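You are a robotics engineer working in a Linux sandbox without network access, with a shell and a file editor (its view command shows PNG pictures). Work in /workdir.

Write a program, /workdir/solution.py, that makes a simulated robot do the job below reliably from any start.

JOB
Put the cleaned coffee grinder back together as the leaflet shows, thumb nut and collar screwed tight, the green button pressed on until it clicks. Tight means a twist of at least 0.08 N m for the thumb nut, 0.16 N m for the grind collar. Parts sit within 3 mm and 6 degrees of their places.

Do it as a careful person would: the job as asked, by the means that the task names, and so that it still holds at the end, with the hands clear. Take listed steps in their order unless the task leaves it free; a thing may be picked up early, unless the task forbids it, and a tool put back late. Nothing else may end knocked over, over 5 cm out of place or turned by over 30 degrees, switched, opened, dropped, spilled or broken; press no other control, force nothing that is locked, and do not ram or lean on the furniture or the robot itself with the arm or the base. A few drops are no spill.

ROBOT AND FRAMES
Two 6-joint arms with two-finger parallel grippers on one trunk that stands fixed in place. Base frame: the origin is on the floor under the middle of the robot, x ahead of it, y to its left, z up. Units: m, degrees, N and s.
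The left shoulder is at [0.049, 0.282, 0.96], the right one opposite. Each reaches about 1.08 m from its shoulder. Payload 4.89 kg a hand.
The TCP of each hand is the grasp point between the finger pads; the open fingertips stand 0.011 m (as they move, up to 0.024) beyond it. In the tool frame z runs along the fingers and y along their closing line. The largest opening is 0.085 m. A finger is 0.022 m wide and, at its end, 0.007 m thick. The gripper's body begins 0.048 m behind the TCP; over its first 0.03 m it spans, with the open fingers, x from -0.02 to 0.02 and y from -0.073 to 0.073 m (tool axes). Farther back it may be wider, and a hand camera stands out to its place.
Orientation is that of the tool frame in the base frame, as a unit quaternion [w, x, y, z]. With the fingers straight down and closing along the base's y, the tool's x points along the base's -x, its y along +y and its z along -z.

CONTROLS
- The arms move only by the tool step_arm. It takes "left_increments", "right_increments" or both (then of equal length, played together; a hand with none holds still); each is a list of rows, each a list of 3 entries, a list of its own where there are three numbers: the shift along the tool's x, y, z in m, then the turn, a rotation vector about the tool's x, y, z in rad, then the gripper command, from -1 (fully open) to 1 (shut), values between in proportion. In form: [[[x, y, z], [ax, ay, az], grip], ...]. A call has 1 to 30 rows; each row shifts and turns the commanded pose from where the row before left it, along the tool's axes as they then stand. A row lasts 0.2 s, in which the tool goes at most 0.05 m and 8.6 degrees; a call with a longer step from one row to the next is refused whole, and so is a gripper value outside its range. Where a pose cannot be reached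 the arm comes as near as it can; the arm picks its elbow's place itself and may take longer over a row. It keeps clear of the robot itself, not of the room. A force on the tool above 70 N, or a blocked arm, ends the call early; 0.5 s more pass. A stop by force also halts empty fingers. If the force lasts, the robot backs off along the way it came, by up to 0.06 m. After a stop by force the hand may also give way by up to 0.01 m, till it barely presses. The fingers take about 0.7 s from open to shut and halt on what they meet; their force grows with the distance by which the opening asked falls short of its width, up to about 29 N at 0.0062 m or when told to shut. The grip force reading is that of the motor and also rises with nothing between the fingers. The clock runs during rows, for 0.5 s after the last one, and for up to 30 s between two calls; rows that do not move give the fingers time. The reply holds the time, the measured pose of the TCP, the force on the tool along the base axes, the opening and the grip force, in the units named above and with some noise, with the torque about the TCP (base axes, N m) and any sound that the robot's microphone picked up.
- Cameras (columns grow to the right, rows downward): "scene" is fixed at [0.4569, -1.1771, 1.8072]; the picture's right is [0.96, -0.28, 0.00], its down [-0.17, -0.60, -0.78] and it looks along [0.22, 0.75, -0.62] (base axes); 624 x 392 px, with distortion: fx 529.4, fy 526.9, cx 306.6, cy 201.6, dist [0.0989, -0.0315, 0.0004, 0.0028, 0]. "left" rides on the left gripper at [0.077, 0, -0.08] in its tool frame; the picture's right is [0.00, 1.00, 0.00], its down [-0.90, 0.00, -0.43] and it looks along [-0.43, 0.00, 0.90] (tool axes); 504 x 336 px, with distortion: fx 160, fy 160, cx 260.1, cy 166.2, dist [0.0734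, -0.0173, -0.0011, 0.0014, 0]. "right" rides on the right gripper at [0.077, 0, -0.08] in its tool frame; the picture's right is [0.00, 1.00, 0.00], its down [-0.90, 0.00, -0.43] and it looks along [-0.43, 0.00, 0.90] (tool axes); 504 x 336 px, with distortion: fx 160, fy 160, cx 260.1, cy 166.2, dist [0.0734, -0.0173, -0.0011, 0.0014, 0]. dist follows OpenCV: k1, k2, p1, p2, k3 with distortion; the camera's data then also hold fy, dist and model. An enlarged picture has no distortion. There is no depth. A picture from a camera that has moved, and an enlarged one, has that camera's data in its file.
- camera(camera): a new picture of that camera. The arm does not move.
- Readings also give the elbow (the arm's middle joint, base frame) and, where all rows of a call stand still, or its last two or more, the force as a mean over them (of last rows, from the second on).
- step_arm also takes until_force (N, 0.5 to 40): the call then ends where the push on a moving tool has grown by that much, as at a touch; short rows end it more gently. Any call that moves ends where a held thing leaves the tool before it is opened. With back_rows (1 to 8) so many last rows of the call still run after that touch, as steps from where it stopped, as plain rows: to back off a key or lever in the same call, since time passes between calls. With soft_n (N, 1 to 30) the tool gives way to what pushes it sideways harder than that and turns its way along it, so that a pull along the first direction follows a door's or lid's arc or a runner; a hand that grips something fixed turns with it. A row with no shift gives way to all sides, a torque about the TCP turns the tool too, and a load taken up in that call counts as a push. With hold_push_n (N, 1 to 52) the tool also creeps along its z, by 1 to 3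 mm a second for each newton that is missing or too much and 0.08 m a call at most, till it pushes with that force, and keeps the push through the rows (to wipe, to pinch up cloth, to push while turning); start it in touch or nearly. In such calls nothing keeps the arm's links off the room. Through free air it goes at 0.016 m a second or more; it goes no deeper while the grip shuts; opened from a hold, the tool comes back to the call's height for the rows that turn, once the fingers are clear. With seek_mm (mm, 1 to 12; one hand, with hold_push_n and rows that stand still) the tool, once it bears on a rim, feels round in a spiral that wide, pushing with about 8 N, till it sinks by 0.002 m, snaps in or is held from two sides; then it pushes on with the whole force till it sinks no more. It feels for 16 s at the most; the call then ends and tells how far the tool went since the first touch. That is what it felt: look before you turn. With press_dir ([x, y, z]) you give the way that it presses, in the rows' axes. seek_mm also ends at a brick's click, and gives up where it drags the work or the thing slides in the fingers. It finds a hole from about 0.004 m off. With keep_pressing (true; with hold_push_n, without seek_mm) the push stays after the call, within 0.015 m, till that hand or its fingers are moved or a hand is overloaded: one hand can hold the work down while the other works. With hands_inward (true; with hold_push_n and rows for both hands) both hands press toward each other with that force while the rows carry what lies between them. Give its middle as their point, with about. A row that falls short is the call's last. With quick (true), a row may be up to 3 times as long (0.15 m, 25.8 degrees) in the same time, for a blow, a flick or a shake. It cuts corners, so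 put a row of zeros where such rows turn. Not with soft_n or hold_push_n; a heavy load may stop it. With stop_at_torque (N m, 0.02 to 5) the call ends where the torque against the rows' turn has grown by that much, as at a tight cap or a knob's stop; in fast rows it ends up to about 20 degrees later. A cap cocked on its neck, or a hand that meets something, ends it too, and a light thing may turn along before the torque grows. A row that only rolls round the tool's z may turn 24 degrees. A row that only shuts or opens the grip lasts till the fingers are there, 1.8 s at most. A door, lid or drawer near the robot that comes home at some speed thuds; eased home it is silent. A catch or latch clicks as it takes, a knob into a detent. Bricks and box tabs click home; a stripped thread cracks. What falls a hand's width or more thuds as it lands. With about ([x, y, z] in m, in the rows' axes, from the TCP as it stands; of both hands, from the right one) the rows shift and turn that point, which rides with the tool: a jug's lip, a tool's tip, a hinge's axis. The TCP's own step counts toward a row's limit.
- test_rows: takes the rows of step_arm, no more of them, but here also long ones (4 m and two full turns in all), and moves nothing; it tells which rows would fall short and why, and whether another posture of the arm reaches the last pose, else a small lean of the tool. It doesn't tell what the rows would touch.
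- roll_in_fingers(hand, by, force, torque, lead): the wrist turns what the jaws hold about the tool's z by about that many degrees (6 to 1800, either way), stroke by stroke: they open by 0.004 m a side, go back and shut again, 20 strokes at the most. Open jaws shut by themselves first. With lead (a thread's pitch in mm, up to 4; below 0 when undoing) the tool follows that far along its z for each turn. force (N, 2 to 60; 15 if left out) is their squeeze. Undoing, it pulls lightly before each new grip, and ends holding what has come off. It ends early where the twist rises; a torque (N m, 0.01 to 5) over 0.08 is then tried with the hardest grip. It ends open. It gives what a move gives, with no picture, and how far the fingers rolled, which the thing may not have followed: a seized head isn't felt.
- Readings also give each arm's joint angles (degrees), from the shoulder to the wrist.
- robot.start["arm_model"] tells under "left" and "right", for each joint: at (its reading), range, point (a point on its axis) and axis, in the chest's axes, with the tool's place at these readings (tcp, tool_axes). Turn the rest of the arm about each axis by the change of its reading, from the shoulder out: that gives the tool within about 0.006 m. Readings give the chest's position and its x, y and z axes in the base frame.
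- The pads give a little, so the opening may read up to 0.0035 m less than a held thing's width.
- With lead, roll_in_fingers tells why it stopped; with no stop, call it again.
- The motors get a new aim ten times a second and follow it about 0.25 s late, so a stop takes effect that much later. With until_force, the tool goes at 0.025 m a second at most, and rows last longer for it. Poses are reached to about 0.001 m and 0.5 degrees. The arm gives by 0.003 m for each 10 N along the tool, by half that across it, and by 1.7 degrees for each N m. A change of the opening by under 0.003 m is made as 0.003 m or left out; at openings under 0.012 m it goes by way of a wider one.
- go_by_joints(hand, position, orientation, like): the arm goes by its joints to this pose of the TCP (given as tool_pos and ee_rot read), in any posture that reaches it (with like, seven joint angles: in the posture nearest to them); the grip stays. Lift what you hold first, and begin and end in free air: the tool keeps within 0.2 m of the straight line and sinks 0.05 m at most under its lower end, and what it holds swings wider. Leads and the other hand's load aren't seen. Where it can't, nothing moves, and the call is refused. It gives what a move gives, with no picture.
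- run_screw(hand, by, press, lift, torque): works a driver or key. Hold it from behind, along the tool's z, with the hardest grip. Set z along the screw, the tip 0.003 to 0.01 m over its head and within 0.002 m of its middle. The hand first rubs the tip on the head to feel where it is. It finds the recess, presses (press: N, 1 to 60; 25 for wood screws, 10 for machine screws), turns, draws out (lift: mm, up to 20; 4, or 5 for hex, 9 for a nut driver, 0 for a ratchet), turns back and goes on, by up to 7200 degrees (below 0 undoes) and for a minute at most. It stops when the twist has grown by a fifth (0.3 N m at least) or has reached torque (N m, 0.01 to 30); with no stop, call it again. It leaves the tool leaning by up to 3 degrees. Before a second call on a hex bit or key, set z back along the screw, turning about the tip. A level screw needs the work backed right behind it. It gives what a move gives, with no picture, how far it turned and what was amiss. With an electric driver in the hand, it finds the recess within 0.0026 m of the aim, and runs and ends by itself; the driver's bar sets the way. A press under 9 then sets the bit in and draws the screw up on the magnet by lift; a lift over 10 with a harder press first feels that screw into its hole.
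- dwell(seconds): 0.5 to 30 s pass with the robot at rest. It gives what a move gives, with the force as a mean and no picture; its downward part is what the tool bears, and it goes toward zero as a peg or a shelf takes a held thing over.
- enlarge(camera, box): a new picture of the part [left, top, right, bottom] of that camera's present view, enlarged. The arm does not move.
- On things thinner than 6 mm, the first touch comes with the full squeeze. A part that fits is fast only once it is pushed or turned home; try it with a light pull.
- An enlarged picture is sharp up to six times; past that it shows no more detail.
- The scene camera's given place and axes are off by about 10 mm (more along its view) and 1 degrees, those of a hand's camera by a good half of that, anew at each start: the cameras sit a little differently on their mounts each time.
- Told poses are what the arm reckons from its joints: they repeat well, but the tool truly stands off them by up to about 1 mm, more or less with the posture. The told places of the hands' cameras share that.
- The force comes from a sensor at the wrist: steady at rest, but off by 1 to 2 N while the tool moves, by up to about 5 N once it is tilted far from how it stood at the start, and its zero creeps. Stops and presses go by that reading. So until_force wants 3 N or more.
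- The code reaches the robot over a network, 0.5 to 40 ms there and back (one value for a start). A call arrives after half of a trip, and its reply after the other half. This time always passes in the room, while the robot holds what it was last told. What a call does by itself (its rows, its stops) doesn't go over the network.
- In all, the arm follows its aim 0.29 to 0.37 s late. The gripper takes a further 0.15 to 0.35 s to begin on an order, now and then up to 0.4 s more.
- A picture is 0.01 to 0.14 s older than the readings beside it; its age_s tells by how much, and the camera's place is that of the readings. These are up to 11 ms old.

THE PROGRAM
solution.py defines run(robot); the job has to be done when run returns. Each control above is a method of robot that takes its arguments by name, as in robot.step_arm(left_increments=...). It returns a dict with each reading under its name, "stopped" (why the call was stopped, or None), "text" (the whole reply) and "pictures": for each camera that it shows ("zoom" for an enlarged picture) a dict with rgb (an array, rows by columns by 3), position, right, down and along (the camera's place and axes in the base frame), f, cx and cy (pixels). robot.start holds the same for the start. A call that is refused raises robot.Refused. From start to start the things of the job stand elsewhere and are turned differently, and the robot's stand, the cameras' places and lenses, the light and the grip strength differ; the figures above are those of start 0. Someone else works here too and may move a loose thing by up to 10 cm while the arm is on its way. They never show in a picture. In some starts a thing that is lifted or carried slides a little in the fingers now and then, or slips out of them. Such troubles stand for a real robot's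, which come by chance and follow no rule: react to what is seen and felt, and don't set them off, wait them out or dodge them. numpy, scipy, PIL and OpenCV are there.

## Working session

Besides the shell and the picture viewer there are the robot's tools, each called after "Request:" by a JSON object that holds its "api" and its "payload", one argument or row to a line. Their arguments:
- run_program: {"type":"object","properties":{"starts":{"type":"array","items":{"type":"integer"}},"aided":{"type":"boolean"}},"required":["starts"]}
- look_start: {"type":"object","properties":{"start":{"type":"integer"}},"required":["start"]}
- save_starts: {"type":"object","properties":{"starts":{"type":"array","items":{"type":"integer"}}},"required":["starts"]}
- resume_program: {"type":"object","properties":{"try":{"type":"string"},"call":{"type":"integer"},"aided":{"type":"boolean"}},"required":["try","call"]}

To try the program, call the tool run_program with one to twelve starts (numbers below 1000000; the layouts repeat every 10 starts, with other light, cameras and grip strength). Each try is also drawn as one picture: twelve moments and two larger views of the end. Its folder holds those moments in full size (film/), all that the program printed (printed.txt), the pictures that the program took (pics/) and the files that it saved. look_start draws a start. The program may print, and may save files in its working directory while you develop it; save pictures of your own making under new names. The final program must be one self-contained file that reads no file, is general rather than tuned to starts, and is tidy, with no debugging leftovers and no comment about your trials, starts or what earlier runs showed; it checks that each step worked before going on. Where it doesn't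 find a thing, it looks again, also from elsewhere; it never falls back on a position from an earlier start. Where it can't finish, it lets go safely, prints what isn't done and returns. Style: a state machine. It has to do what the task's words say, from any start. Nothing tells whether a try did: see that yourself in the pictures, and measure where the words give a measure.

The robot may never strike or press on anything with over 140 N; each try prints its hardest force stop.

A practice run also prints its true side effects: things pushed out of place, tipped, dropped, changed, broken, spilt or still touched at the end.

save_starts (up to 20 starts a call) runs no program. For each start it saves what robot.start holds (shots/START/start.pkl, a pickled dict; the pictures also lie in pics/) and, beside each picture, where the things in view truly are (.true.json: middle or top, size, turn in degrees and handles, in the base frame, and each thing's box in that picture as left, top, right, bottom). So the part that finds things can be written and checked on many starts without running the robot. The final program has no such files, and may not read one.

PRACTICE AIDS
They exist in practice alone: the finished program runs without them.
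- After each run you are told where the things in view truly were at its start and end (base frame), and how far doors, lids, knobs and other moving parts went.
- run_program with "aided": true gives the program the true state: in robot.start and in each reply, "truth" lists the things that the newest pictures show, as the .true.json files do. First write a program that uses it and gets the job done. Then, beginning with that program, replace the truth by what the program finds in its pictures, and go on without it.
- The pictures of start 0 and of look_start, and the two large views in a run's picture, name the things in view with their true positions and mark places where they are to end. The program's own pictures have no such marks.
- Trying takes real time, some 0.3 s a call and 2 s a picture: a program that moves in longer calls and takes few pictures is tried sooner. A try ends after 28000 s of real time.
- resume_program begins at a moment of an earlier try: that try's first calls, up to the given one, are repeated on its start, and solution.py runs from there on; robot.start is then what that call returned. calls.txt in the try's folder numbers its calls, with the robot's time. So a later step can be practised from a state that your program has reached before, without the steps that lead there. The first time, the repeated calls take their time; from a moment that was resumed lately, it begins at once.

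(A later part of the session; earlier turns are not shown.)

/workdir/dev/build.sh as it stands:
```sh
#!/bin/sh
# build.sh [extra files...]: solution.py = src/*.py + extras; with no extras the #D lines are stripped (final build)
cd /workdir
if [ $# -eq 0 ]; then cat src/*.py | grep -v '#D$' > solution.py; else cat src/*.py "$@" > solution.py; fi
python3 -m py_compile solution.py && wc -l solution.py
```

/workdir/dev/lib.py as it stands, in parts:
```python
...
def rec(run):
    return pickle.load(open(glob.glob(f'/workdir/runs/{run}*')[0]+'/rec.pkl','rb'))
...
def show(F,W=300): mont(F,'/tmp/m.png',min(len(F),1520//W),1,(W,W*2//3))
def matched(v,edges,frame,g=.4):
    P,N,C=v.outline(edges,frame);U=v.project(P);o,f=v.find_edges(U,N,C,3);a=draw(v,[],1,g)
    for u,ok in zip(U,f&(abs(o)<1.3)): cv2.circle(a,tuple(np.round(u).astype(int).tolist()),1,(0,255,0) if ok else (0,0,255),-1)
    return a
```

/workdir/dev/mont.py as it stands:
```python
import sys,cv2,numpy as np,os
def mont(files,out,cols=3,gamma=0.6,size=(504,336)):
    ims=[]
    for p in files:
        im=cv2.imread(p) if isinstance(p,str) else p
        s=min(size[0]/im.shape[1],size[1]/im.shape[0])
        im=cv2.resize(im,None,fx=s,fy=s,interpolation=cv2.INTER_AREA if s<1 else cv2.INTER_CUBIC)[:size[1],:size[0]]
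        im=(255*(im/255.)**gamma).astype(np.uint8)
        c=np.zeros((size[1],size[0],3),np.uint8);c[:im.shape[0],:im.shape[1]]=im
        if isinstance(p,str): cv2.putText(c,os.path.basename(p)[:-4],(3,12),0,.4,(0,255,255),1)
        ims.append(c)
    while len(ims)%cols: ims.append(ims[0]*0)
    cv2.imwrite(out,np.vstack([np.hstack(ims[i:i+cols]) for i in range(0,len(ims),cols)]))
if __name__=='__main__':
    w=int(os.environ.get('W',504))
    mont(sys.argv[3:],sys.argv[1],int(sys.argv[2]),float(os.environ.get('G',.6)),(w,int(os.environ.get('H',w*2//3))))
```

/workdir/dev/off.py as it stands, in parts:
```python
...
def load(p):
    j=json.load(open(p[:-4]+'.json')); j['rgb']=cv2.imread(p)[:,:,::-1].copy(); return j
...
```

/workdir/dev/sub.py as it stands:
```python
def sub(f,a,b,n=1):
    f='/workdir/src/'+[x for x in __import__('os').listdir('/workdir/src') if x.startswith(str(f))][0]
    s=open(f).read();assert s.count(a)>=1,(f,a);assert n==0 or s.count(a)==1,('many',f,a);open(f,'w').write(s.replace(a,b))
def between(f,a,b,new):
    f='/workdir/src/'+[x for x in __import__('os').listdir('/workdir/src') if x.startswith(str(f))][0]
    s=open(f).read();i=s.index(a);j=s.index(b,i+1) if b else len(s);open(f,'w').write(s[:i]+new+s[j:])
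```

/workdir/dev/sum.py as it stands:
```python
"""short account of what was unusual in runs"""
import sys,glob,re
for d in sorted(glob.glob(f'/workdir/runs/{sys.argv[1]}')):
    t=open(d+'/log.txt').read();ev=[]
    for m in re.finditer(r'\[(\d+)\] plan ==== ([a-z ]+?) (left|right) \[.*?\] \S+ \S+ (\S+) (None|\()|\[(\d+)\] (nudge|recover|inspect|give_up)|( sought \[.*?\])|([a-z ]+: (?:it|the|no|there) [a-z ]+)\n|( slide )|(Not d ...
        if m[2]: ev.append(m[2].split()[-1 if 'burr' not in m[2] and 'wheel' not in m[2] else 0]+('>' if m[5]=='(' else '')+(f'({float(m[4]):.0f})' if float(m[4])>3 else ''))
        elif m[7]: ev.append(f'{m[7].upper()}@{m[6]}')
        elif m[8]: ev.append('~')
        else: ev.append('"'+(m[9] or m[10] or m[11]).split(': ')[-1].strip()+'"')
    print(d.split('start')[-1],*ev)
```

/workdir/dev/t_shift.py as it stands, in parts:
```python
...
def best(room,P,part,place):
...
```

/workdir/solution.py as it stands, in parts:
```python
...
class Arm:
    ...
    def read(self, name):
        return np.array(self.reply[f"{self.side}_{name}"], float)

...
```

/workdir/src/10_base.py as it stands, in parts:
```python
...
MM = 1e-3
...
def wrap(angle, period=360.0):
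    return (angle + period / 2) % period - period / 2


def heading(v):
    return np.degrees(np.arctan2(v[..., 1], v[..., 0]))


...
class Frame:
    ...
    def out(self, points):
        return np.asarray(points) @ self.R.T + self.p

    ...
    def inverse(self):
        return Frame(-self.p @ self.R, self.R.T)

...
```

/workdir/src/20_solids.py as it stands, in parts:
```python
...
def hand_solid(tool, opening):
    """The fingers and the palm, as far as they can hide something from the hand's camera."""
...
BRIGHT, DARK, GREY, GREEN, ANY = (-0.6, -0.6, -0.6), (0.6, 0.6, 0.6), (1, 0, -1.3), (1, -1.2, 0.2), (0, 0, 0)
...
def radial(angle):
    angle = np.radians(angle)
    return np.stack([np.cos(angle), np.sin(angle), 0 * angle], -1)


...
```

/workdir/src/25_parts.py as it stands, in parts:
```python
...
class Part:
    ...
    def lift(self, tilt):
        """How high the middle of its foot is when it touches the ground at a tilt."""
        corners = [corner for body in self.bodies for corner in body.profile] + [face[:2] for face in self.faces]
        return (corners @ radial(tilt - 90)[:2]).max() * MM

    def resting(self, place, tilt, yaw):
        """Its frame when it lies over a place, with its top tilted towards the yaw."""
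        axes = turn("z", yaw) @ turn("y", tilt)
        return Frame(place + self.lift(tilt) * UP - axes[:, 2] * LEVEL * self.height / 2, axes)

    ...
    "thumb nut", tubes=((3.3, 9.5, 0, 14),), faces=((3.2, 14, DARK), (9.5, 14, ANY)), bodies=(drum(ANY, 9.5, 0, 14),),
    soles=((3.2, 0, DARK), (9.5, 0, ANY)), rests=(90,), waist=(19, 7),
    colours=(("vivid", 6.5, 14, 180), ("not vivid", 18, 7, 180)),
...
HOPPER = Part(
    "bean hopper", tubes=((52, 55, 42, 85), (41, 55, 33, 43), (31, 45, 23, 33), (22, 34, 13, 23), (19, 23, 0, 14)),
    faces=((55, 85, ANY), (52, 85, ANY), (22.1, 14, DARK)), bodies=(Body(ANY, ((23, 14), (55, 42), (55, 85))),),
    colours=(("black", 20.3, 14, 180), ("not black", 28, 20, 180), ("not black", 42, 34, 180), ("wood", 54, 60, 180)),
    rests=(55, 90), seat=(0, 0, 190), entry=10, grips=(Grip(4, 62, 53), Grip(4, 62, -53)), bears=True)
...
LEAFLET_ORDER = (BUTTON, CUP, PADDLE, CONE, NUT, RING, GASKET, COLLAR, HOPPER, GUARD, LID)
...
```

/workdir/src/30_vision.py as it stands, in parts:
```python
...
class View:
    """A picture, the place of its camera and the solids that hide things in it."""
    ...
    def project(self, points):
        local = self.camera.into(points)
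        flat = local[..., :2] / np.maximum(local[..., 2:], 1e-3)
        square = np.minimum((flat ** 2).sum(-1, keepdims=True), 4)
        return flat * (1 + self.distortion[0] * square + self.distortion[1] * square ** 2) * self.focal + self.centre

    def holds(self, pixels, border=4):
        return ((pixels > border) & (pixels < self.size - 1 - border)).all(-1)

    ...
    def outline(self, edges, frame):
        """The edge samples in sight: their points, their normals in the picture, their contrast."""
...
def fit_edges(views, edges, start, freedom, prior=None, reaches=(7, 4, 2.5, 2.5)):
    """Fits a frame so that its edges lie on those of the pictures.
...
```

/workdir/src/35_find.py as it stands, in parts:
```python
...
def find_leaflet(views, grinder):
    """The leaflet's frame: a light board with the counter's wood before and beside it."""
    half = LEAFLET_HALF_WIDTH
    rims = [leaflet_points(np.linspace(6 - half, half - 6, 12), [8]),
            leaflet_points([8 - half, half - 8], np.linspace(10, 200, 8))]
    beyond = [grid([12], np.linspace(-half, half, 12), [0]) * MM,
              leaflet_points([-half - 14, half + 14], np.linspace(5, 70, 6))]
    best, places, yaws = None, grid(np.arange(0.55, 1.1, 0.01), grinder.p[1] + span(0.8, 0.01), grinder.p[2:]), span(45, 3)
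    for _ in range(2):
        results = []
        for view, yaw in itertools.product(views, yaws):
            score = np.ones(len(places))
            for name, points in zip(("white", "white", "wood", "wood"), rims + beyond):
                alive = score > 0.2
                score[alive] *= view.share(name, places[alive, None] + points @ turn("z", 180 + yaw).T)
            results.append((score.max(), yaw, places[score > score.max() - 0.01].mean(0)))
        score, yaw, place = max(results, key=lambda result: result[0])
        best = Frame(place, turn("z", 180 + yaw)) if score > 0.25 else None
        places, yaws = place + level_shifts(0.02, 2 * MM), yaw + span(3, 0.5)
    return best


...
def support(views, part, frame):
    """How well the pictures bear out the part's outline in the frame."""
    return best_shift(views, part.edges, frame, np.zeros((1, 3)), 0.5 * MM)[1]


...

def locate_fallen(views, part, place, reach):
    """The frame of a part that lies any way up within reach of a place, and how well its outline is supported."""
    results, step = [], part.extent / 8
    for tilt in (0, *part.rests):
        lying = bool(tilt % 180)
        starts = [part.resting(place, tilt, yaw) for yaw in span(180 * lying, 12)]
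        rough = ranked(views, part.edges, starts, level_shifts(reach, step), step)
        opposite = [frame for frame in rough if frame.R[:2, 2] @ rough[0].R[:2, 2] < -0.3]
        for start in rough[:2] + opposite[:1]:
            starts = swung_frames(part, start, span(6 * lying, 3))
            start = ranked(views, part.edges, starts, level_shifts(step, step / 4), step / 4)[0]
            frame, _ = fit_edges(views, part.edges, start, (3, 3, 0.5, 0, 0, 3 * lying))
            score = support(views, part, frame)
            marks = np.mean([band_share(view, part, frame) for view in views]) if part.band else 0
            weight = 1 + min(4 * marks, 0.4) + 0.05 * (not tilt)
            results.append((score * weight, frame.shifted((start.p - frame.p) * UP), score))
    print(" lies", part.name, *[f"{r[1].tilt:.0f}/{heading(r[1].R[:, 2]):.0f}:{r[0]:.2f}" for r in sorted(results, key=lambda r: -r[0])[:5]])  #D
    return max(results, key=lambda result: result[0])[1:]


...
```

```bash
cd /workdir && python3 - <<'E'
import sys; sys.path.insert(0,'dev')
from sub import *
sub(25,'soles=((3.2, 0, DARK), (9.5, 0, ANY)), rests=(90,)','soles=((4.25, 0, ANY), (9.5, 0, ANY)), rests=(90, 180)')
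sub(35,'''            frame, _ = fit_edges(views, part.edges, start, (3, 3, 0.5, 0, 0, 3 * lying))''','''            frame, quality = fit_edges(views, part.edges, start, (3, 3, 0.5, 0, 0, 3 * lying))''')
sub(35,'''            results.append((score * weight, frame''','''            DEBUG.append((tilt, heading(frame.R[:, 2]), score, quality, weight))  #D
            results.append(((score + quality) * weight, frame''')
sub(35,'def locate_fallen(','DEBUG = []  #D\ndef locate_fallen(')
E
cd dev && cat > c_fall.py <<'E'
from lib import *
C=[]
for d in sorted(glob.glob('/workdir/runs/0[3456]*/rec.pkl')):
    try: R=pickle.load(open(d,'rb'))
    except Exception: continue
    V=[a for a in R['views'] if a['state'].split(':')[0] in ('inspect','near')];seen=set();i=0
    while i+1<len(V):
        a,b=V[i:i+2];name=a['state'].split(':')[1];t=b['truth'].get({'green button':'start button'}.get(name,name))
        if a['state']==b['state'] and b['n']-a['n']<9 and t:
            i+=1;key=(name,tuple(t['centre']))
            if key not in seen: seen.add(key);C.append((d.split('/')[-2],a['n'],name,[(x['pic'],x['cam'],x['mount'],x['opening']) for x in (a,b)],t))
        i+=1
pickle.dump(C,open('/workdir/keep/fall.pkl','wb'));print(len(C))
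E
cat > t_fall2.py <<'E'
import lib
from lib import *
lib.print=lambda *a,**k:None
C=pickle.load(open('/workdir/keep/fall.pkl','rb'))
for run,n,name,VV,t in sorted(C,key=lambda c:c[2]):
    part=[p for p in LEAFLET_ORDER if p.name==name][0]
    V=[View(dict(pic,rgb=cv2.imdecode(pic['rgb'],1)),Frame(*cam),[hand_solid(Frame(*cam)@Frame(*mount).inverse(),opening)]) for pic,cam,mount,opening in VV]
    place=np.r_[t['centre'][:2],.822 if t['foot_top_z'][0]<.83 else .836]
    if not all(v.holds(v.project(place),40) for v in V): continue
    DEBUG.clear();locate_fallen(V,part,place,part.extent*.6);out=[];best=[]
    for key in (lambda r:r[2]*r[4],lambda r:(r[2]+r[3])*r[4]):
        S=sorted(DEBUG,key=key,reverse=True);b=S[0];o=[r for r in S if r[0]!=b[0] or (b[0]%180 and abs(wrap(r[1]-b[1]))>40)]
        out.append('%3d/%4d %.2f'%(b[0],b[1],key(b)/key(o[0]) if o else 9));best.append((b,key(b)/key(o[0]) if o else 9))
    flag=''.join('X' if abs(b[0]-t['tilt'])>15 else '.' for b,_ in best)+('D' if abs(wrap(best[0][0][1]-best[1][0][1]))>40 else '')
    if flag!='..' or min(m for _,m in best)<1.15: print(run,n,name,t['tilt'],'|',*out,flag)
E
python3 c_fall.py && python3 t_fall2.py
```

```text
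92
040_start83 833 bean hopper 0 |  90/   6 1.48  90/   6 1.18 XX
041_start82 219 cone burr 0 |  90/ -30 1.36  90/ 129 1.02 XXD
040_start83 622 gasket 180 | 180/   0 1.16 180/   0 1.08 ..
033_start50 289 grind collar 180 | 180/   0 1.11 180/   0 1.10 ..
033_start50 303 paddle wheel 26 | 180/   0 1.43 180/   0 1.60 XX
047_start92 252 paddle wheel 97 |   0/   0 1.06 180/   0 1.29 XX
041_start84 400 ring burr 180 | 180/   0 1.06 180/   0 1.06 ..
033_start53 258 thumb nut 180 | 180/   0 1.10 180/   0 1.09 ..
041_start84 270 thumb nut 180 | 180/   0 1.02 180/   0 1.15 ..
049_start107 191 thumb nut 180 |   0/   0 1.03 180/   0 1.14 X.
```

```bash
cd /workdir/dev && python3 - <<'E'
import pickle
for c in pickle.load(open('/workdir/keep/fall.pkl','rb')):
    if (c[0],c[1]) in (('040_start83',833),('041_start82',219),('047_start92',252)): print(c[0],c[-1])
E
python3 t_right.py fall 10 nut button cone gasket
```

```text
040_start83 {'name': 'bean hopper', 'centre': [0.674, -0.271, 0.864], 'size': [0.11, 0.11, 0.085], 'yaw': -85.0, 'tilt': 0, 'foot_top_z': [0.822, 0.907]}
041_start82 {'name': 'cone burr', 'centre': [0.805, 0.068, 0.873], 'size': [0.027, 0.027, 0.018], 'yaw': -111.0, 'tilt': 0, 'foot_top_z': [0.864, 0.882]}
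047_start92 {'name': 'paddle wheel', 'centre': [0.659, -0.332, 0.842], 'size': [0.042, 0.042, 0.012], 'yaw': 116.0, 'tilt': 97, 'foot_top_z': [0.815, 0.87]}
green button 88 fail 0/10 0u 1u 2u 3u 4u 5clu 6lu 7u 8lu 9u 42
green button 180 fail 0/10 0lu 1lu 2lu 3lu 4lu 5lu 6lu 7lu 8lu 9lu 110
cone burr 90 fail 1/10 0lu 1u 2lu 3X(0.78,-0.02,w25,g2,l24) 4u 5u 6cu 7u 8lu 9u 93
cone burr 180 fail 0/10 0lu 1lu 2lu 3lu 4lu 5lu 6lu 7lu 8lu 9lu 97
thumb nut 90 fail 2/10 0lu 1X(0.80,-0.25,w23,g12,l1) 2lu 3lu 4lu 5X(0.77,-0.14,w28,g3,l24) 6cu 7u 8u 9cu 161
Still running in the background as job /tmp/bash_jobs.1000/45c34338cb5f (pid 13486).
```

```bash
cd /workdir && dev/build.sh && awk 'length>120{n++} length>125{m++} END{print n,m}' solution.py; python3 -m pyflakes solution.py 2>&1 | head; python3 - <<'E'
import re,collections
s=open('/workdir/solution.py').read()
names=re.findall(r'def (\w+)',s)+[n for l in re.findall(r'^([A-Z_, ]+) = ',s,re.M) for n in l.split(', ')]
c=collections.Counter(re.findall(r'\w+',s))
print([n for n in names if c[n]<2])
print([l for l in s.split('\n') if 'print(' in l])
E
```

```text
2137 solution.py
27 7
python3.13: No module named pyflakes
['__matmul__', 'search', 'make_room', 'next_part', 'inspect', 'set_down', 'slide_in', 'nudge', 'screw', 'recover', 'give_up', 'finish', '    CALIBRATE', '    SURVEY', '    SEARCH', '    MAKE_ROOM', '    NEXT_PART', '    INSPECT', '    PLAN', '    APPROACH', '    GRASP', '    CARRY', '    SET_DOWN', '    ALIGN', '    SLIDE_IN', '    SEAT', '    RELEASE', '    CHECK', '    NUDGE', '    PRESS', '    SCREW', '    RECOVER', '    FINISH', '    GIVE_UP', '    DONE']
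['            print(f"{self.part.name if self.part else \'grinder\'}: {trouble}")', '        print(f"Not done: still to be fitted are {\', \'.join(left)}." if left else "The grinder is put together.")']
```

```bash
cd /workdir && grep -n -B3 -A6 "\[83[0-3]\] inspect\|\[82[6-9]\] inspect" runs/040_start83/log.txt | cut -c1-200; dev/py <<'E'
C=pickle.load(open('/workdir/keep/fall.pkl','rb'));F=[]
print([(c[0],c[1],c[-1]['tilt']) for c in C if 'hopper' in c[2] and 'lid' not in c[2]])
for run,n,name,VV,t in C:
    if (run,n)==('040_start83',833):
        for pic,cam,mount,opening in VV:
            v=View(dict(pic,rgb=cv2.imdecode(pic['rgb'],1)),Frame(*cam),[hand_solid(Frame(*cam)@Frame(*mount).inverse(),opening)])
            F.append(matched(v,HOPPER.edges,Frame(np.r_[t['centre'][:2],.822])))
show(F,600)
E
```

```text
386- seen hopper lid [ 0.16 -0.51] 0.87
387- seen bean hopper [0.14 0.22] 0.96
388-missing []
389:[829] next_part [829] inspect  lies bean hopper 0/0:0.52 55/-106:0.37 90/-42:0.31 90/-42:0.31 55/-8:0.30
390- truly [-0.    0.36  1.23] 0
391- lies bean hopper 0/0:0.53 90/7:0.33 55/-3:0.28 90/32:0.28 90/-115:0.21
392- truly [-0.04  0.52  1.23] 0
393-[836] plan ==== bean hopper right [-135.    0.    0.] 4 0 0.01 None
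394-[836] approach  seen bean hopper [-0.06  0.18] 0.92
395-[840] grasp  width 0.004 33.9 [-0.7   0.58  0.29] [-0.02  0.63 -0.5 ]
[('033_start53', 273, 54), ('033_start55', 264, 56), ('040_start83', 833, 0)]
```

View /tmp/m.png

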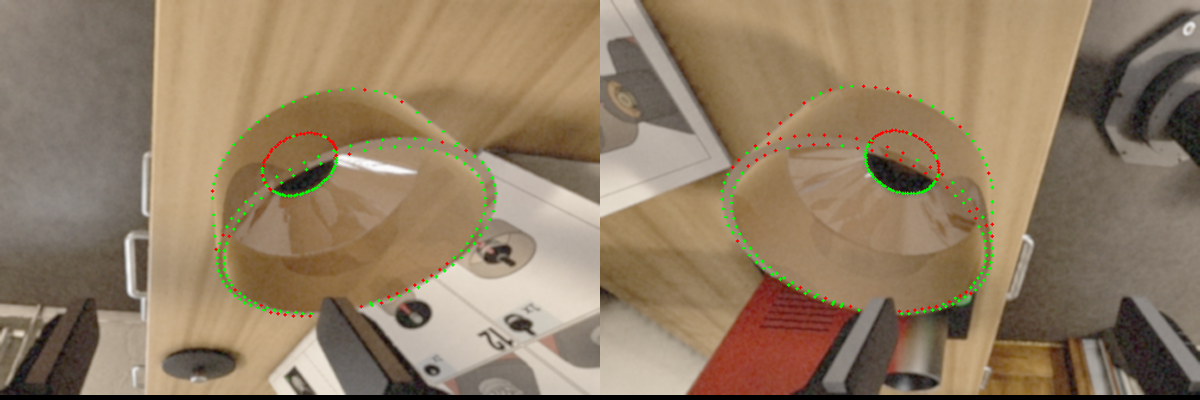

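```bash
cd /workdir && python3 - <<'E'
import sys; sys.path.insert(0,'dev')
from sub import *
sub(35,'''    results, step = [], part.extent / 8
    for tilt in (0, *part.rests):
        lying = bool(tilt % 180)
''','''    results = []
    for tilt in (0, *part.rests):
        lying = bool(tilt % 180)
        step = min(part.extent / 8, 5 * MM if lying else 2.5 * MM)
''')
E
cd dev; python3 t_fall2.py; cat /tmp/bash_jobs.1000/45c34338cb5f/stdout | tail -3
```

```text
040_start83 833 bean hopper 0 |  90/   6 1.52  90/   6 1.12 XX
041_start82 219 cone burr 0 |  90/ -30 1.36  90/ 129 1.02 XXD
040_start83 622 gasket 180 | 180/   0 1.16 180/   0 1.09 ..
033_start50 289 grind collar 180 | 180/   0 1.11 180/   0 1.10 ..
033_start50 303 paddle wheel 26 | 180/   0 1.40 180/   0 1.44 XX
047_start92 252 paddle wheel 97 |   0/   0 1.06 180/   0 1.44 XX
041_start84 400 ring burr 180 | 180/   0 1.06 180/   0 1.06 ..
033_start53 258 thumb nut 180 | 180/   0 1.10 180/   0 1.09 ..
041_start84 270 thumb nut 180 | 180/   0 1.02 180/   0 1.15 ..
049_start107 191 thumb nut 180 |   0/   0 1.03 180/   0 1.14 X.
cone burr 180 fail 0/10 0lu 1lu 2lu 3lu 4lu 5lu 6lu 7lu 8lu 9lu 97
thumb nut 90 fail 2/10 0lu 1X(0.80,-0.25,w23,g12,l1) 2lu 3lu 4lu 5X(0.77,-0.14,w28,g3,l24) 6cu 7u 8u 9cu 161
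thumb nut 180 fail 0/10 0lu 1lu 2lu 3lu 4lu 5lu 6clu 7lu 8lu 9lu 146
```

```bash
cd /workdir && dev/py <<'E'
C=pickle.load(open('/workdir/keep/fall.pkl','rb'));F=[]
for run,n,name,VV,t in C:
    if (run,n)==('040_start83',833):
        V=[View(dict(pic,rgb=cv2.imdecode(pic['rgb'],1)),Frame(*cam),[hand_solid(Frame(*cam)@Frame(*mount).inverse(),opening)]) for pic,cam,mount,opening in VV]
        p=np.r_[t['centre'][:2],.822]
        for r in (.033,.055):
            DEBUG.clear();f,s=locate_fallen(V,HOPPER,p,r);print(np.array(DEBUG),[len(v.outline(HOPPER.edges,f)[0]) for v in V])
            F+=[matched(v,HOPPER.edges,f) for v in V]
show(F[:2],600)
E
```

```text
 lies bean hopper 90/7:0.84 55/3:0.75 90/16:0.70 55/-117:0.62 55/10:0.62
[[   0.      0.      0.17    0.31    1.05]
 [  55.      9.54    0.14    0.48    1.  ]
 [  55.      3.09    0.24    0.52    1.  ]
 [  55.   -116.91    0.2     0.42    1.  ]
 [  90.      6.95    0.36    0.48    1.  ]
 [  90.     16.05    0.3     0.39    1.  ]
 [  90.   -170.91    0.21    0.37    1.  ]] [95, 96]
 lies bean hopper 90/7:0.84 55/3:0.75 90/16:0.70 55/-117:0.62 55/10:0.62
[[   0.      0.      0.17    0.31    1.05]
 [  55.      9.54    0.14    0.48    1.  ]
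 [  55.      3.09    0.24    0.52    1.  ]
 [  55.   -116.91    0.2     0.42    1.  ]
 [  90.      6.95    0.36    0.48    1.  ]
 [  90.     16.05    0.3     0.39    1.  ]
 [  90.   -171.02    0.16    0.4     1.  ]] [95, 96]
```

```bash
cd /workdir && dev/py <<'E'
C=pickle.load(open('/workdir/keep/fall.pkl','rb'));F=[]
for run,n,name,VV,t in C:
    if (run,n)==('040_start83',833):
        V=[View(dict(pic,rgb=cv2.imdecode(pic['rgb'],1)),Frame(*cam),[hand_solid(Frame(*cam)@Frame(*mount).inverse(),opening)]) for pic,cam,mount,opening in VV]
        p=np.r_[t['centre'][:2],.822]
        print(HOPPER.resting(p,0,0).p-p, support(V,HOPPER,Frame(p)),[(q.name,q.lift(0),q.lift(180),q.height) for q in LEAFLET_ORDER])
E
diff <(grep -A4 "^HOPPER" keep/v042/25_parts.py) <(grep -A4 "^HOPPER" src/25_parts.py);  grep -A4 "def lift" keep/v042/25_parts.py
```

```text
[ 0.    0.   -0.01] 0.48761621073596667 [('green button', np.float64(6.735557395310443e-19), np.float64(0.015), 0.015), ('grounds cup', np.float64(1.6838893488276108e-18), np.float64(0.07), 0.07), ('paddle wheel', np.float64(1.285879139104721e-18), np.float64(0.012), 0.012), ('cone burr', np.float64(8.205133554287267e-19), np.float64(0.018000000000000002), 0.018000000000000002), ('thumb nut', np.float64(5.817072295949927e-19), np.float64(0.014), 0.014), ('ring burr', np.float64(1.3042488410919312e-18), np.float64(0.026000000000000002), 0.026000000000000002), ('gasket', np.float64(1.518562030942718e-18), np.float64(0.011000000000000003), 0.011), ('grind collar', np.float64(1.83697019872103e-18), np.float64(0.05), 0.05), ('bean hopper', np.float64(-0.013999999999999999), np.float64(0.085), 0.085), ('finger guard', np.float64(1.1266750552155649e-18), np.float64(0.055), 0.055), ('hopper lid', np.float64(3.092233167847067e-18),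 np.float64(0.029), 0.029)]
    def lift(self, tilt):
        """How high the middle of its foot is when it touches the ground at a tilt."""
        corners = [corner for body in self.bodies for corner in body.profile] + [face[:2] for face in self.faces]
        return (corners @ radial(tilt - 90)[:2]).max() * MM
```

```bash
cd /workdir && python3 - <<'E'
import sys; sys.path.insert(0,'dev')
from sub import *
sub(25,'return (corners @ radial(tilt - 90)[:2]).max() * MM','return (corners @ radial(tilt - 90)[:2]).max(initial=0) * MM')
E
cd dev; python3 t_fall2.py | grep -i "hopper"; cat /tmp/bash_jobs.1000/45c34338cb5f/stdout | tail -1; cat x_slip.py
```

```text
thumb nut 180 fail 0/10 0lu 1lu 2lu 3lu 4lu 5lu 6clu 7lu 8lu 9lu 146
def _HOOK(job):
    rng=np.random.default_rng(int(abs(job.robot.start['pictures']['left']['cx'])*1000))
    done=set();carry=job.carry
    def dropping():
        part,arm,move=job.part,job.arm,job.move
        if part in done or part.name not in _DROPS or not job.choose_target(): return carry()
        done.add(part)
        way=Planner(arm,job.room).route(arm.pose,job.goal.shifted(job.station.track[-1]),arm.opening,job.load) or [arm.pose.shifted(.02*UP)]
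        k=int(rng.integers(2,4));poses=[arm.pose]+way[:k+3];poses+=poses[-1:]*(k+6-len(poses));g=1-2*min(.085,arm.opening+.008+move.grip.squash*MM)/.085
        arm.step([[a.into(b.p).tolist(),Rotation.from_matrix(a.R.T@b.R).as_rotvec().round(9).tolist(),g if i>=k else arm.grip] for i,(a,b) in enumerate(zip(poses,poses[1:]))])
        arm.follow([],rest=10);t=true_thing(job)
        print('\nDROP',part.name,'k',k,'tilt',t['tilt'],t['centre'],'holding',arm.holding,arm.opening)
        if not arm.holding: raise Trouble('dropped')
        return carry()
    job.carry=dropping;search=job.search
    job.search=lambda: State.GIVE_UP if job.visits[State.SEARCH,job.part]>5 else search()
    job.run()
_DROPS=[p.name for p in (CUP,CONE,NUT,RING,COLLAR,LID)]
```

```bash
cd /workdir && kill -- -$(cat /tmp/bash_jobs.1000/45c34338cb5f/pid) 2>/dev/null; tail -2 /tmp/bash_jobs.1000/45c34338cb5f/stdout; echo '_DROPS=[p.name for p in (PADDLE,NUT,GASKET,COLLAR,HOPPER,GUARD,LID)]' > /tmp/d.py; dev/build.sh dev/rec.py dev/x_slip.py /tmp/d.py
```

```text
thumb nut 90 fail 2/10 0lu 1X(0.80,-0.25,w23,g12,l1) 2lu 3lu 4lu 5X(0.77,-0.14,w28,g3,l24) 6cu 7u 8u 9cu 161
thumb nut 180 fail 0/10 0lu 1lu 2lu 3lu 4lu 5lu 6clu 7lu 8lu 9lu 146
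2284 solution.py
```

Request:
{"api": "run_program", "payload": {
  "starts": [120,121,123,124,126],
  "aided": true
}}

```text
start 120: the program ran to its end; ended at 2655 s after 1426 calls; force stops 0; side effects: none; picture: runs/061_start120/film.png
truly, at the start (base frame, m): grinder body middle [0.762, -0.008, 0.917], turned 81.0 degrees; paddle wheel middle [0.906, 0.119, 0.828], turned 94.0 degrees; cone burr middle [0.662, 0.183, 0.831], turned -159.0 degrees; ring burr middle [0.879, 0.443, 0.835], turned 49.0 degrees; gasket middle [0.847, 0.344, 0.827], turned -137.0 degrees; bean hopper middle [0.751, -0.294, 0.864], turned 88.0 degrees; finger guard middle [0.908, 0.214, 0.849], turned 73.0 degrees; hopper lid middle [0.81, -0.542, 0.836], turned -64.0 degrees; grounds cup middle [0.968, 0.05, 0.857], turned -6.0 degrees; thumb nut middle [0.837, -0.399, 0.829], turned 148.0 degrees; grind collar middle [0.7, 0.387, 0.847], turned -159.0 degrees; start button middle [0.758, 0.159, 0.829], turned 58.0 degrees
truly, at the end (base frame, m): grinder body middle [0.762, -0.008, 0.917], turned 81.0 degrees; bean hopper middle [0.723, -0.003, 1.054], turned 62.0 degrees; finger guard middle [0.723, -0.002, 1.046], turned -91.0 degrees; hopper lid middle [0.722, -0.002, 1.104], turned -70.0 degrees; grounds cup middle [0.808, -0.015, 0.871], turned 51.0 degrees; grind collar middle [0.723, -0.002, 0.997], turned -26.0 degrees; start button middle [0.85, 0.031, 0.844], turned 57.0 degrees
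truly, parts that move: top plan drawer slides from 0 (shut) to 306 (open) mm: 0 at the start, 0 to 0 on the way, 0 at the end; top workshop drawer slides from 0 (shut) to 306 (open) mm: 0 at the start, 0 to 0 on the way, 0 at the end; third plan drawer slides from 0 (shut) to 306 (open) mm: 0 at the start, 0 to 0 on the way, 0 at the end; third workshop drawer slides from 0 (shut) to 306 (open) mm: 0 at the start, 0 to 0 on the way, 0 at the end; top guest drawer slides from 0 (shut) to 306 (open) mm: 0 at the start, 0 to 0 on the way, 0 at the end; third guest drawer slides from 0 (shut) to 306 (open) mm: 0 at the start, 0 to 0 on the way, 0 at the end; top service drawer slides from 0 (shut) to 264 (open) mm: 0 at the start, 0 to 0 on the way, 0 at the end; third service drawer slides from 0 (shut) to 264 (open) mm: 0 at the start, 0 to 0 on the way, 0 at the end
last finish:hopper lid calls 1426 time 2654.7 cpu 500

start 121: the program ran to its end; ended at 1622 s after 890 calls; force stops 0; side effects: none; picture: runs/061_start121/film.png
truly, at the start (base frame, m): grinder body middle [0.789, -0.059, 0.917], turned -92.0 degrees; paddle wheel middle [0.82, 0.122, 0.828], turned -105.0 degrees; cone burr middle [0.684, 0.214, 0.831], turned 55.0 degrees; ring burr middle [0.744, 0.42, 0.835], turned 85.0 degrees; gasket middle [0.901, 0.197, 0.827], turned -33.0 degrees; bean hopper middle [0.731, -0.256, 0.864], turned 176.0 degrees; finger guard middle [0.996, 0.195, 0.849], turned 63.0 degrees; hopper lid middle [0.705, -0.476, 0.836], turned 166.0 degrees; grounds cup middle [0.964, 0.103, 0.857], turned -73.0 degrees; thumb nut middle [0.765, -0.368, 0.829], turned 34.0 degrees; grind collar middle [0.77, 0.286, 0.847], turned -44.0 degrees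; start button middle [0.863, 0.32, 0.829], turned -4.0 degrees
truly, at the end (base frame, m): grinder body middle [0.789, -0.058, 0.917], turned -92.0 degrees; bean hopper middle [0.83, -0.06, 1.054], turned 178.0 degrees; finger guard middle [0.83, -0.06, 1.046], turned 110.0 degrees; hopper lid middle [0.828, -0.06, 1.104], turned 159.0 degrees; grounds cup middle [0.744, -0.058, 0.871], turned -75.0 degrees; grind collar middle [0.829, -0.06, 0.997], turned -25.0 degrees; start button middle [0.706, -0.107, 0.844], turned -6.0 degrees
truly, parts that move: top workshop drawer slides from 0 (shut) to 306 (open) mm: 0 at the start, 0 to 0 on the way, 0 at the end; top plan drawer slides from 0 (shut) to 306 (open) mm: 0 at the start, 0 to 0 on the way, 0 at the end; third workshop drawer slides from 0 (shut) to 306 (open) mm: 0 at the start, 0 to 0 on the way, 0 at the end; top guest drawer slides from 0 (shut) to 306 (open) mm: 0 at the start, 0 to 0 on the way, 0 at the end; third plan drawer slides from 0 (shut) to 306 (open) mm: 0 at the start, 0 to 0 on the way, 0 at the end; third guest drawer slides from 0 (shut) to 306 (open) mm: 0 at the start, 0 to 0 on the way, 0 at the end; top spare drawer slides from 0 (shut) to 306 (open) mm: 0 at the start, 0 to 0 on the way, 0 at the end
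last finish:hopper lid calls 890 time 1621.5 cpu 226

start 123: the program ran to its end; ended at 2081 s after 1158 calls; force stops 0; side effects: none; picture: runs/061_start123/film.png
truly, at the start (base frame, m): grinder body middle [0.736, -0.103, 0.917], turned -98.0 degrees; paddle wheel middle [0.943, -0.124, 0.828], turned -55.0 degrees; cone burr middle [0.801, 0.029, 0.831], turned -63.0 degrees; ring burr middle [0.92, 0.197, 0.835], turned 102.0 degrees; gasket middle [0.771, 0.264, 0.827], turned -87.0 degrees; bean hopper middle [0.674, -0.278, 0.864], turned -85.0 degrees; finger guard middle [0.936, 0.083, 0.849], turned 27.0 degrees; hopper lid middle [0.62, -0.617, 0.836], turned 76.0 degrees; grounds cup middle [0.905, 0.333, 0.857], turned -126.0 degrees; thumb nut middle [0.626, -0.383, 0.829], turned 29.0 degrees; grind collar middle [0.652, 0.098, 0.847], turned -73.0 degrees; start button middle [0.728, 0.167, 0.829], turned 28.0 degrees
truly, at the end (base frame, m): grinder body middle [0.736, -0.103, 0.917], turned -98.0 degrees; bean hopper middle [0.775, -0.108, 1.054], turned -52.0 degrees; finger guard middle [0.776, -0.108, 1.046], turned -108.0 degrees; hopper lid middle [0.776, -0.109, 1.104], turned 80.0 degrees; grounds cup middle [0.69, -0.097, 0.871], turned -140.0 degrees; grind collar middle [0.775, -0.108, 0.997], turned -104.0 degrees; start button middle [0.648, -0.143, 0.844], turned 27.0 degrees
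truly, parts that move: top workshop drawer slides from 0 (shut) to 306 (open) mm: 0 at the start, 0 to 0 on the way, 0 at the end; top plan drawer slides from 0 (shut) to 306 (open) mm: 0 at the start, 0 to 0 on the way, 0 at the end; third workshop drawer slides from 0 (shut) to 306 (open) mm: 0 at the start, 0 to 0 on the way, 0 at the end; third plan drawer slides from 0 (shut) to 306 (open) mm: 0 at the start, 0 to 0 on the way, 0 at the end; top guest drawer slides from 0 (shut) to 306 (open) mm: 0 at the start, 0 to 0 on the way, 0 at the end; third guest drawer slides from 0 (shut) to 306 (open) mm: 0 at the start, 0 to 0 on the way, 0 at the end; top service drawer slides from 0 (shut) to 264 (open) mm: 0 at the start, 0 to 0 on the way, 0 at the end; top spare drawer slides from 0 (shut) to 306 (open) mm: 0 at the start, 0 to 0 on the way, 0 at the end
last finish:hopper lid calls 1158 time 2081.2 cpu 411

start 124: the program ran to its end; ended at 672 s after 586 calls; force stops 0; side effects: none; picture: runs/061_start124/film.png
truly, at the start (base frame, m): grinder body middle [0.793, 0.203, 0.917], turned -82.0 degrees; paddle wheel middle [0.98, 0.251, 0.828], turned 77.0 degrees; cone burr middle [0.732, 0.579, 0.831], turned -163.0 degrees; ring burr middle [0.598, 0.583, 0.835], turned -4.0 degrees; gasket middle [0.637, 0.33, 0.827], turned -74.0 degrees; bean hopper middle [0.736, 0.014, 0.864], turned -65.0 degrees; finger guard middle [0.733, 0.345, 0.849], turned 144.0 degrees; hopper lid middle [0.77, -0.127, 0.836], turned -72.0 degrees; grounds cup middle [0.683, 0.436, 0.857], turned -57.0 degrees; thumb nut middle [0.861, -0.207, 0.829], turned -106.0 degrees; grind collar middle [0.848, 0.365, 0.847], turned 49.0 degrees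; start button middle [0.776, 0.495, 0.829], turned 120.0 degrees
truly, at the end (base frame, m): grinder body middle [0.793, 0.203, 0.917], turned -82.0 degrees; paddle wheel middle [0.913, 0.243, 0.828], turned 83.0 degrees; cone burr middle [0.732, 0.579, 0.831], turned -163.0 degrees; ring burr middle [0.598, 0.583, 0.835], turned -4.0 degrees; gasket middle [0.637, 0.33, 0.827], turned -74.0 degrees; bean hopper middle [0.736, 0.014, 0.864], turned -65.0 degrees; finger guard middle [0.733, 0.345, 0.849], turned 144.0 degrees; hopper lid middle [0.77, -0.127, 0.836], turned -72.0 degrees; grounds cup middle [0.748, 0.196, 0.871], turned -71.0 degrees; thumb nut middle [0.861, -0.207, 0.829], turned -106.0 degrees; grind collar middle [0.848, 0.365, 0.847], turned 49.0 degrees; start button middle [0.72, 0.14, 0.844], turned 121.0 degrees
truly, parts that move: top workshop drawer slides from 0 (shut) to 306 (open) mm: 0 at the start, 0 to 0 on the way, 0 at the end; top plan drawer slides from 0 (shut) to 306 (open) mm: 0 at the start, 0 to 0 on the way, 0 at the end; third workshop drawer slides from 0 (shut) to 306 (open) mm: 0 at the start, 0 to 0 on the way, 0 at the end; third plan drawer slides from 0 (shut) to 306 (open) mm: 0 at the start, 0 to 0 on the way, 0 at the end; top guest drawer slides from 0 (shut) to 306 (open) mm: 0 at the start, 0 to 0 on the way, 0 at the end
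last finish:paddle wheel calls 586 time 671.9 cpu 250

start 126: the program ran to its end; ended at 994 s after 600 calls; force stops 0; side effects: none; picture: runs/061_start126/film.png
truly, at the start (base frame, m): grinder body middle [0.797, 0.066, 0.917], turned -66.0 degrees; paddle wheel middle [0.969, 0.019, 0.828], turned 29.0 degrees; cone burr middle [0.967, 0.297, 0.831], turned 85.0 degrees; ring burr middle [0.741, 0.369, 0.835], turned 162.0 degrees; gasket middle [0.827, 0.416, 0.827], turned 29.0 degrees; bean hopper middle [0.735, -0.186, 0.864], turned -103.0 degrees; finger guard middle [0.916, 0.439, 0.849], turned -167.0 degrees; hopper lid middle [0.772, -0.511, 0.836], turned -72.0 degrees; grounds cup middle [0.849, 0.29, 0.857], turned 43.0 degrees; thumb nut middle [0.67, -0.088, 0.829], turned -66.0 degrees; grind collar middle [0.968, 0.15, 0.847], turned 94.0 degrees; start button middle [0.647, 0.012, 0.829], turned -134.0 degrees
truly, at the end (base frame, m): grinder body middle [0.779, 0.076, 0.917], turned -64.0 degrees; paddle wheel middle [0.903, -0.036, 0.828], turned -39.0 degrees; cone burr middle [0.967, 0.297, 0.831], turned 85.0 degrees; ring burr middle [0.741, 0.369, 0.835], turned 162.0 degrees; gasket middle [0.827, 0.416, 0.827], turned 29.0 degrees; bean hopper middle [0.735, -0.186, 0.864], turned -103.0 degrees; finger guard middle [0.916, 0.439, 0.849], turned -167.0 degrees; hopper lid middle [0.772, -0.511, 0.836], turned -72.0 degrees; grounds cup middle [0.738, 0.055, 0.871], turned 46.0 degrees; thumb nut middle [0.67, -0.088, 0.829], turned -66.0 degrees; grind collar middle [0.968, 0.15, 0.847], turned 94.0 degrees; start button middle [0.729, -0.006, 0.844], turned -131.0 degrees
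truly, parts that move: top plan drawer slides from 0 (shut) to 306 (open) mm: 0 at the start, 0 to 0 on the way, 0 at the end; third plan drawer slides from 0 (shut) to 306 (open) mm: 0 at the start, 0 to 0 on the way, 0 at the end; top guest drawer slides from 0 (shut) to 306 (open) mm: 0 at the start, 0 to 0 on the way, 0 at the end; top workshop drawer slides from 0 (shut) to 306 (open) mm: 0 at the start, 0 to 0 on the way, 0 at the end; third workshop drawer slides from 0 (shut) to 306 (open) mm: 0 at the start, 0 to 0 on the way, 0 at the end
last finish:paddle wheel calls 600 time 993.8 cpu 1301
```

```bash
cd /workdir && python3 dev/sum.py '061_*' | cut -c1-600; tail -30 runs/061_start124/log.txt | cut -c1-250; tail -30 runs/061_start126/log.txt | cut -c1-250
```

```text
120 button cup(7) paddle RECOVER@97 INSPECT@125 paddle paddle cone nut RECOVER@195 INSPECT@221 nut>(7) INSPECT@248 nut> INSPECT@277 nut>(7) INSPECT@304 nut> INSPECT@333 nut>(7) INSPECT@360 nut> INSPECT@389 nut>(7) INSPECT@416 nut> INSPECT@443 nut ring gasket RECOVER@591 INSPECT@614 gasket> INSPECT@641 gasket NUDGE@677 NUDGE@691 NUDGE@705 NUDGE@719 NUDGE@733 NUDGE@747 gasket(3) gasket(3) collar RECOVER@785 INSPECT@807 collar> "the hand met something on its way down" RECOVER@823 INSPECT@843 collar> "the hand met something on its way down" RECOVER@859 INSPECT@879 collar> "the hand met something o
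121 button cup paddle RECOVER@95 INSPECT@123 paddle paddle cone nut RECOVER@198 INSPECT@224 nut ring gasket RECOVER@379 INSPECT@404 gasket>(3) INSPECT@433 gasket collar RECOVER@476 INSPECT@499 collar hopper RECOVER@588 INSPECT@614 hopper> INSPECT@647 hopper guard>(7) RECOVER@687 INSPECT@711 guard>(6) INSPECT@729 guard>(6) INSPECT@755 guard> INSPECT@773 guard> INSPECT@799 guard lid RECOVER@840 INSPECT@859 lid "put together"
123 button cup paddle RECOVER@96 INSPECT@127 paddle>(8) INSPECT@153 paddle> INSPECT@183 paddle paddle cone nut RECOVER@248 INSPECT@273 hopper> RECOVER@292 nut "the hand met something on its way down" RECOVER@356 INSPECT@379 nut ring ~ gasket RECOVER@539 INSPECT@564 gasket INSPECT@586 gasket collar RECOVER@627 INSPECT@649 collar INSPECT@721 INSPECT@764 hopper>(4) INSPECT@796 INSPECT@821 hopper> INSPECT@853 hopper guard(3) RECOVER@891 INSPECT@912 guard>(6) INSPECT@930 guard>(6) INSPECT@947 guard>(6) INSPECT@964 guard>(6) INSPECT@982 guard>(6) INSPECT@1010 guard> INSPECT@1027 guard> INSPECT@1044 
124 button cup paddle RECOVER@105 INSPECT@131 "no hand can take it to its seat" RECOVER@141 INSPECT@165 "no hand can take it to its seat" RECOVER@175 INSPECT@199 "no hand can take it to its seat" RECOVER@209 INSPECT@233 "no hand can take it to its seat" RECOVER@243 INSPECT@267 "no hand can take it to its seat" RECOVER@277 INSPECT@301 "no hand can take it to its seat" RECOVER@312 INSPECT@336 "no hand can take it to its seat" RECOVER@346 INSPECT@370 "no hand can take it to its seat" RECOVER@380 INSPECT@404 "no hand can take it to its seat" RECOVER@414 INSPECT@438 "no hand can take it to its seat
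126 "slide" button cup paddle(5) paddle(4) RECOVER@139 INSPECT@167 "no hand can take it to its seat" RECOVER@177 INSPECT@202 "no hand can take it to its seat" RECOVER@212 INSPECT@237 "no hand can take it to its seat" RECOVER@247 INSPECT@272 "no hand can take it to its seat" RECOVER@282 INSPECT@307 "no hand can take it to its seat" RECOVER@317 INSPECT@342 "no hand can take it to its seat" RECOVER@352 INSPECT@377 "no hand can take it to its seat" RECOVER@387 INSPECT@412 "no hand can take it to its seat" RECOVER@422 INSPECT@447 "no hand can take it to its seat" RECOVER@457 INSPECT@482 "no hand ca
[524] search  seen hopper lid [0.2  0.19] 0.84
 seen gasket [0.36 0.07] 0.96
 seen cone burr [0.15 0.41] 0.82
 seen thumb nut [0.19 0.13] 0.93
 seen finger guard [0.42 0.32] 0.81
 seen grind collar [-0.35  0.07] 0.83
 seen bean hopper [0.24 0.4 ] 0.95
 seen paddle wheel [-0.14  0.38] 0.88
missing []
[540] next_part [540] inspect  lies paddle wheel 0/0:1.64 180/0:1.20
 truly [-0.04  1.34  1.04] 0
 lies paddle wheel 0/0:1.66 180/0:1.21
 truly [0.29 0.61 1.04] 0
[550] plan paddle wheel: no hand can take it to its seat
[550] recover [550] survey grinder scores [np.float64(0.54), np.float64(0.47), np.float64(0.46), np.float64(0.39)] 0.62 [3. 8. 0.]
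grinder [832.55 208.56 823.  ] -171.69847842210132
[558] search  seen hopper lid [-0.19 -0.09] 0.84
 seen gasket [0.04 0.06] 0.96
 seen cone burr [0.17 0.51] 0.82
 seen thumb nut [-0.13  0.5 ] 0.94
 seen finger guard [0.18 0.52] 0.89
 seen grind collar [-0.01  0.31] 0.84
 seen bean hopper [0.19 0.2 ] 0.95
 seen paddle wheel [-0.3   0.79] 0.88
missing []
[574] next_part [574] inspect  lies paddle wheel 0/0:1.64 180/0:1.20
 truly [-0.19  1.32  1.  ] 0
 lies paddle wheel 0/0:1.62 180/0:1.17
 truly [0.26 0.23 1.  ] 0
[584] give_up [584] finish Not done: still to be fitted are paddle wheel, cone burr, thumb nut, ring burr, gasket, grind collar, bean hopper, finger guard, hopper lid.
 seen gasket [0.45 0.01] 0.94
 seen thumb nut [0.3  0.26] 0.83
 seen grind collar [ 0.05 -0.25] 0.83
 seen ring burr [-0.35  0.55] 0.95
 seen bean hopper [0.41 0.27] 0.93
 seen paddle wheel [-0.08 -0.03] 0.48
missing []
[552] next_part [552] inspect  lies paddle wheel 180/0:1.75 0/0:0.86
 truly [-0.47  0.09  0.03] 180
 lies paddle wheel 180/0:1.74 0/0:0.87
 truly [-0.67  0.16  0.03] 180
[562] plan paddle wheel: no hand can take it to its seat
[562] recover [562] survey grinder scores [np.float64(0.54), np.float64(0.47), np.float64(0.45), np.float64(0.38)] 0.69 [13. -7.  0.]
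grinder [813.2   93.05 822.35] -154.1625616209531
[570] search  seen hopper lid [ 0.63 -0.55] 0.9
 seen finger guard [0.89 0.31] 0.95
 seen gasket [0.14 0.15] 0.94
 seen cone burr [-0.07  0.  ] 0.85
 seen thumb nut [0.13 0.36] 0.88
 seen ring burr [-0.68  0.37] 0.95
 seen grind collar [0.47 0.49] 0.83
 seen bean hopper [0.24 0.09] 0.93
 seen paddle wheel [0.36 0.05] 0.45
 seen paddle wheel [0.35 0.05] 0.47
missing []
[588] next_part [588] inspect  lies paddle wheel 180/0:1.74 0/0:0.88
 truly [-0.61  0.4   0.35] 180
 lies paddle wheel 180/0:1.77 0/0:0.88
 truly [-0.13  0.39  0.35] 180
[598] give_up [598] finish Not done: still to be fitted are paddle wheel, cone burr, thumb nut, ring burr, gasket, grind collar, bean hopper, finger guard, hopper lid.
```

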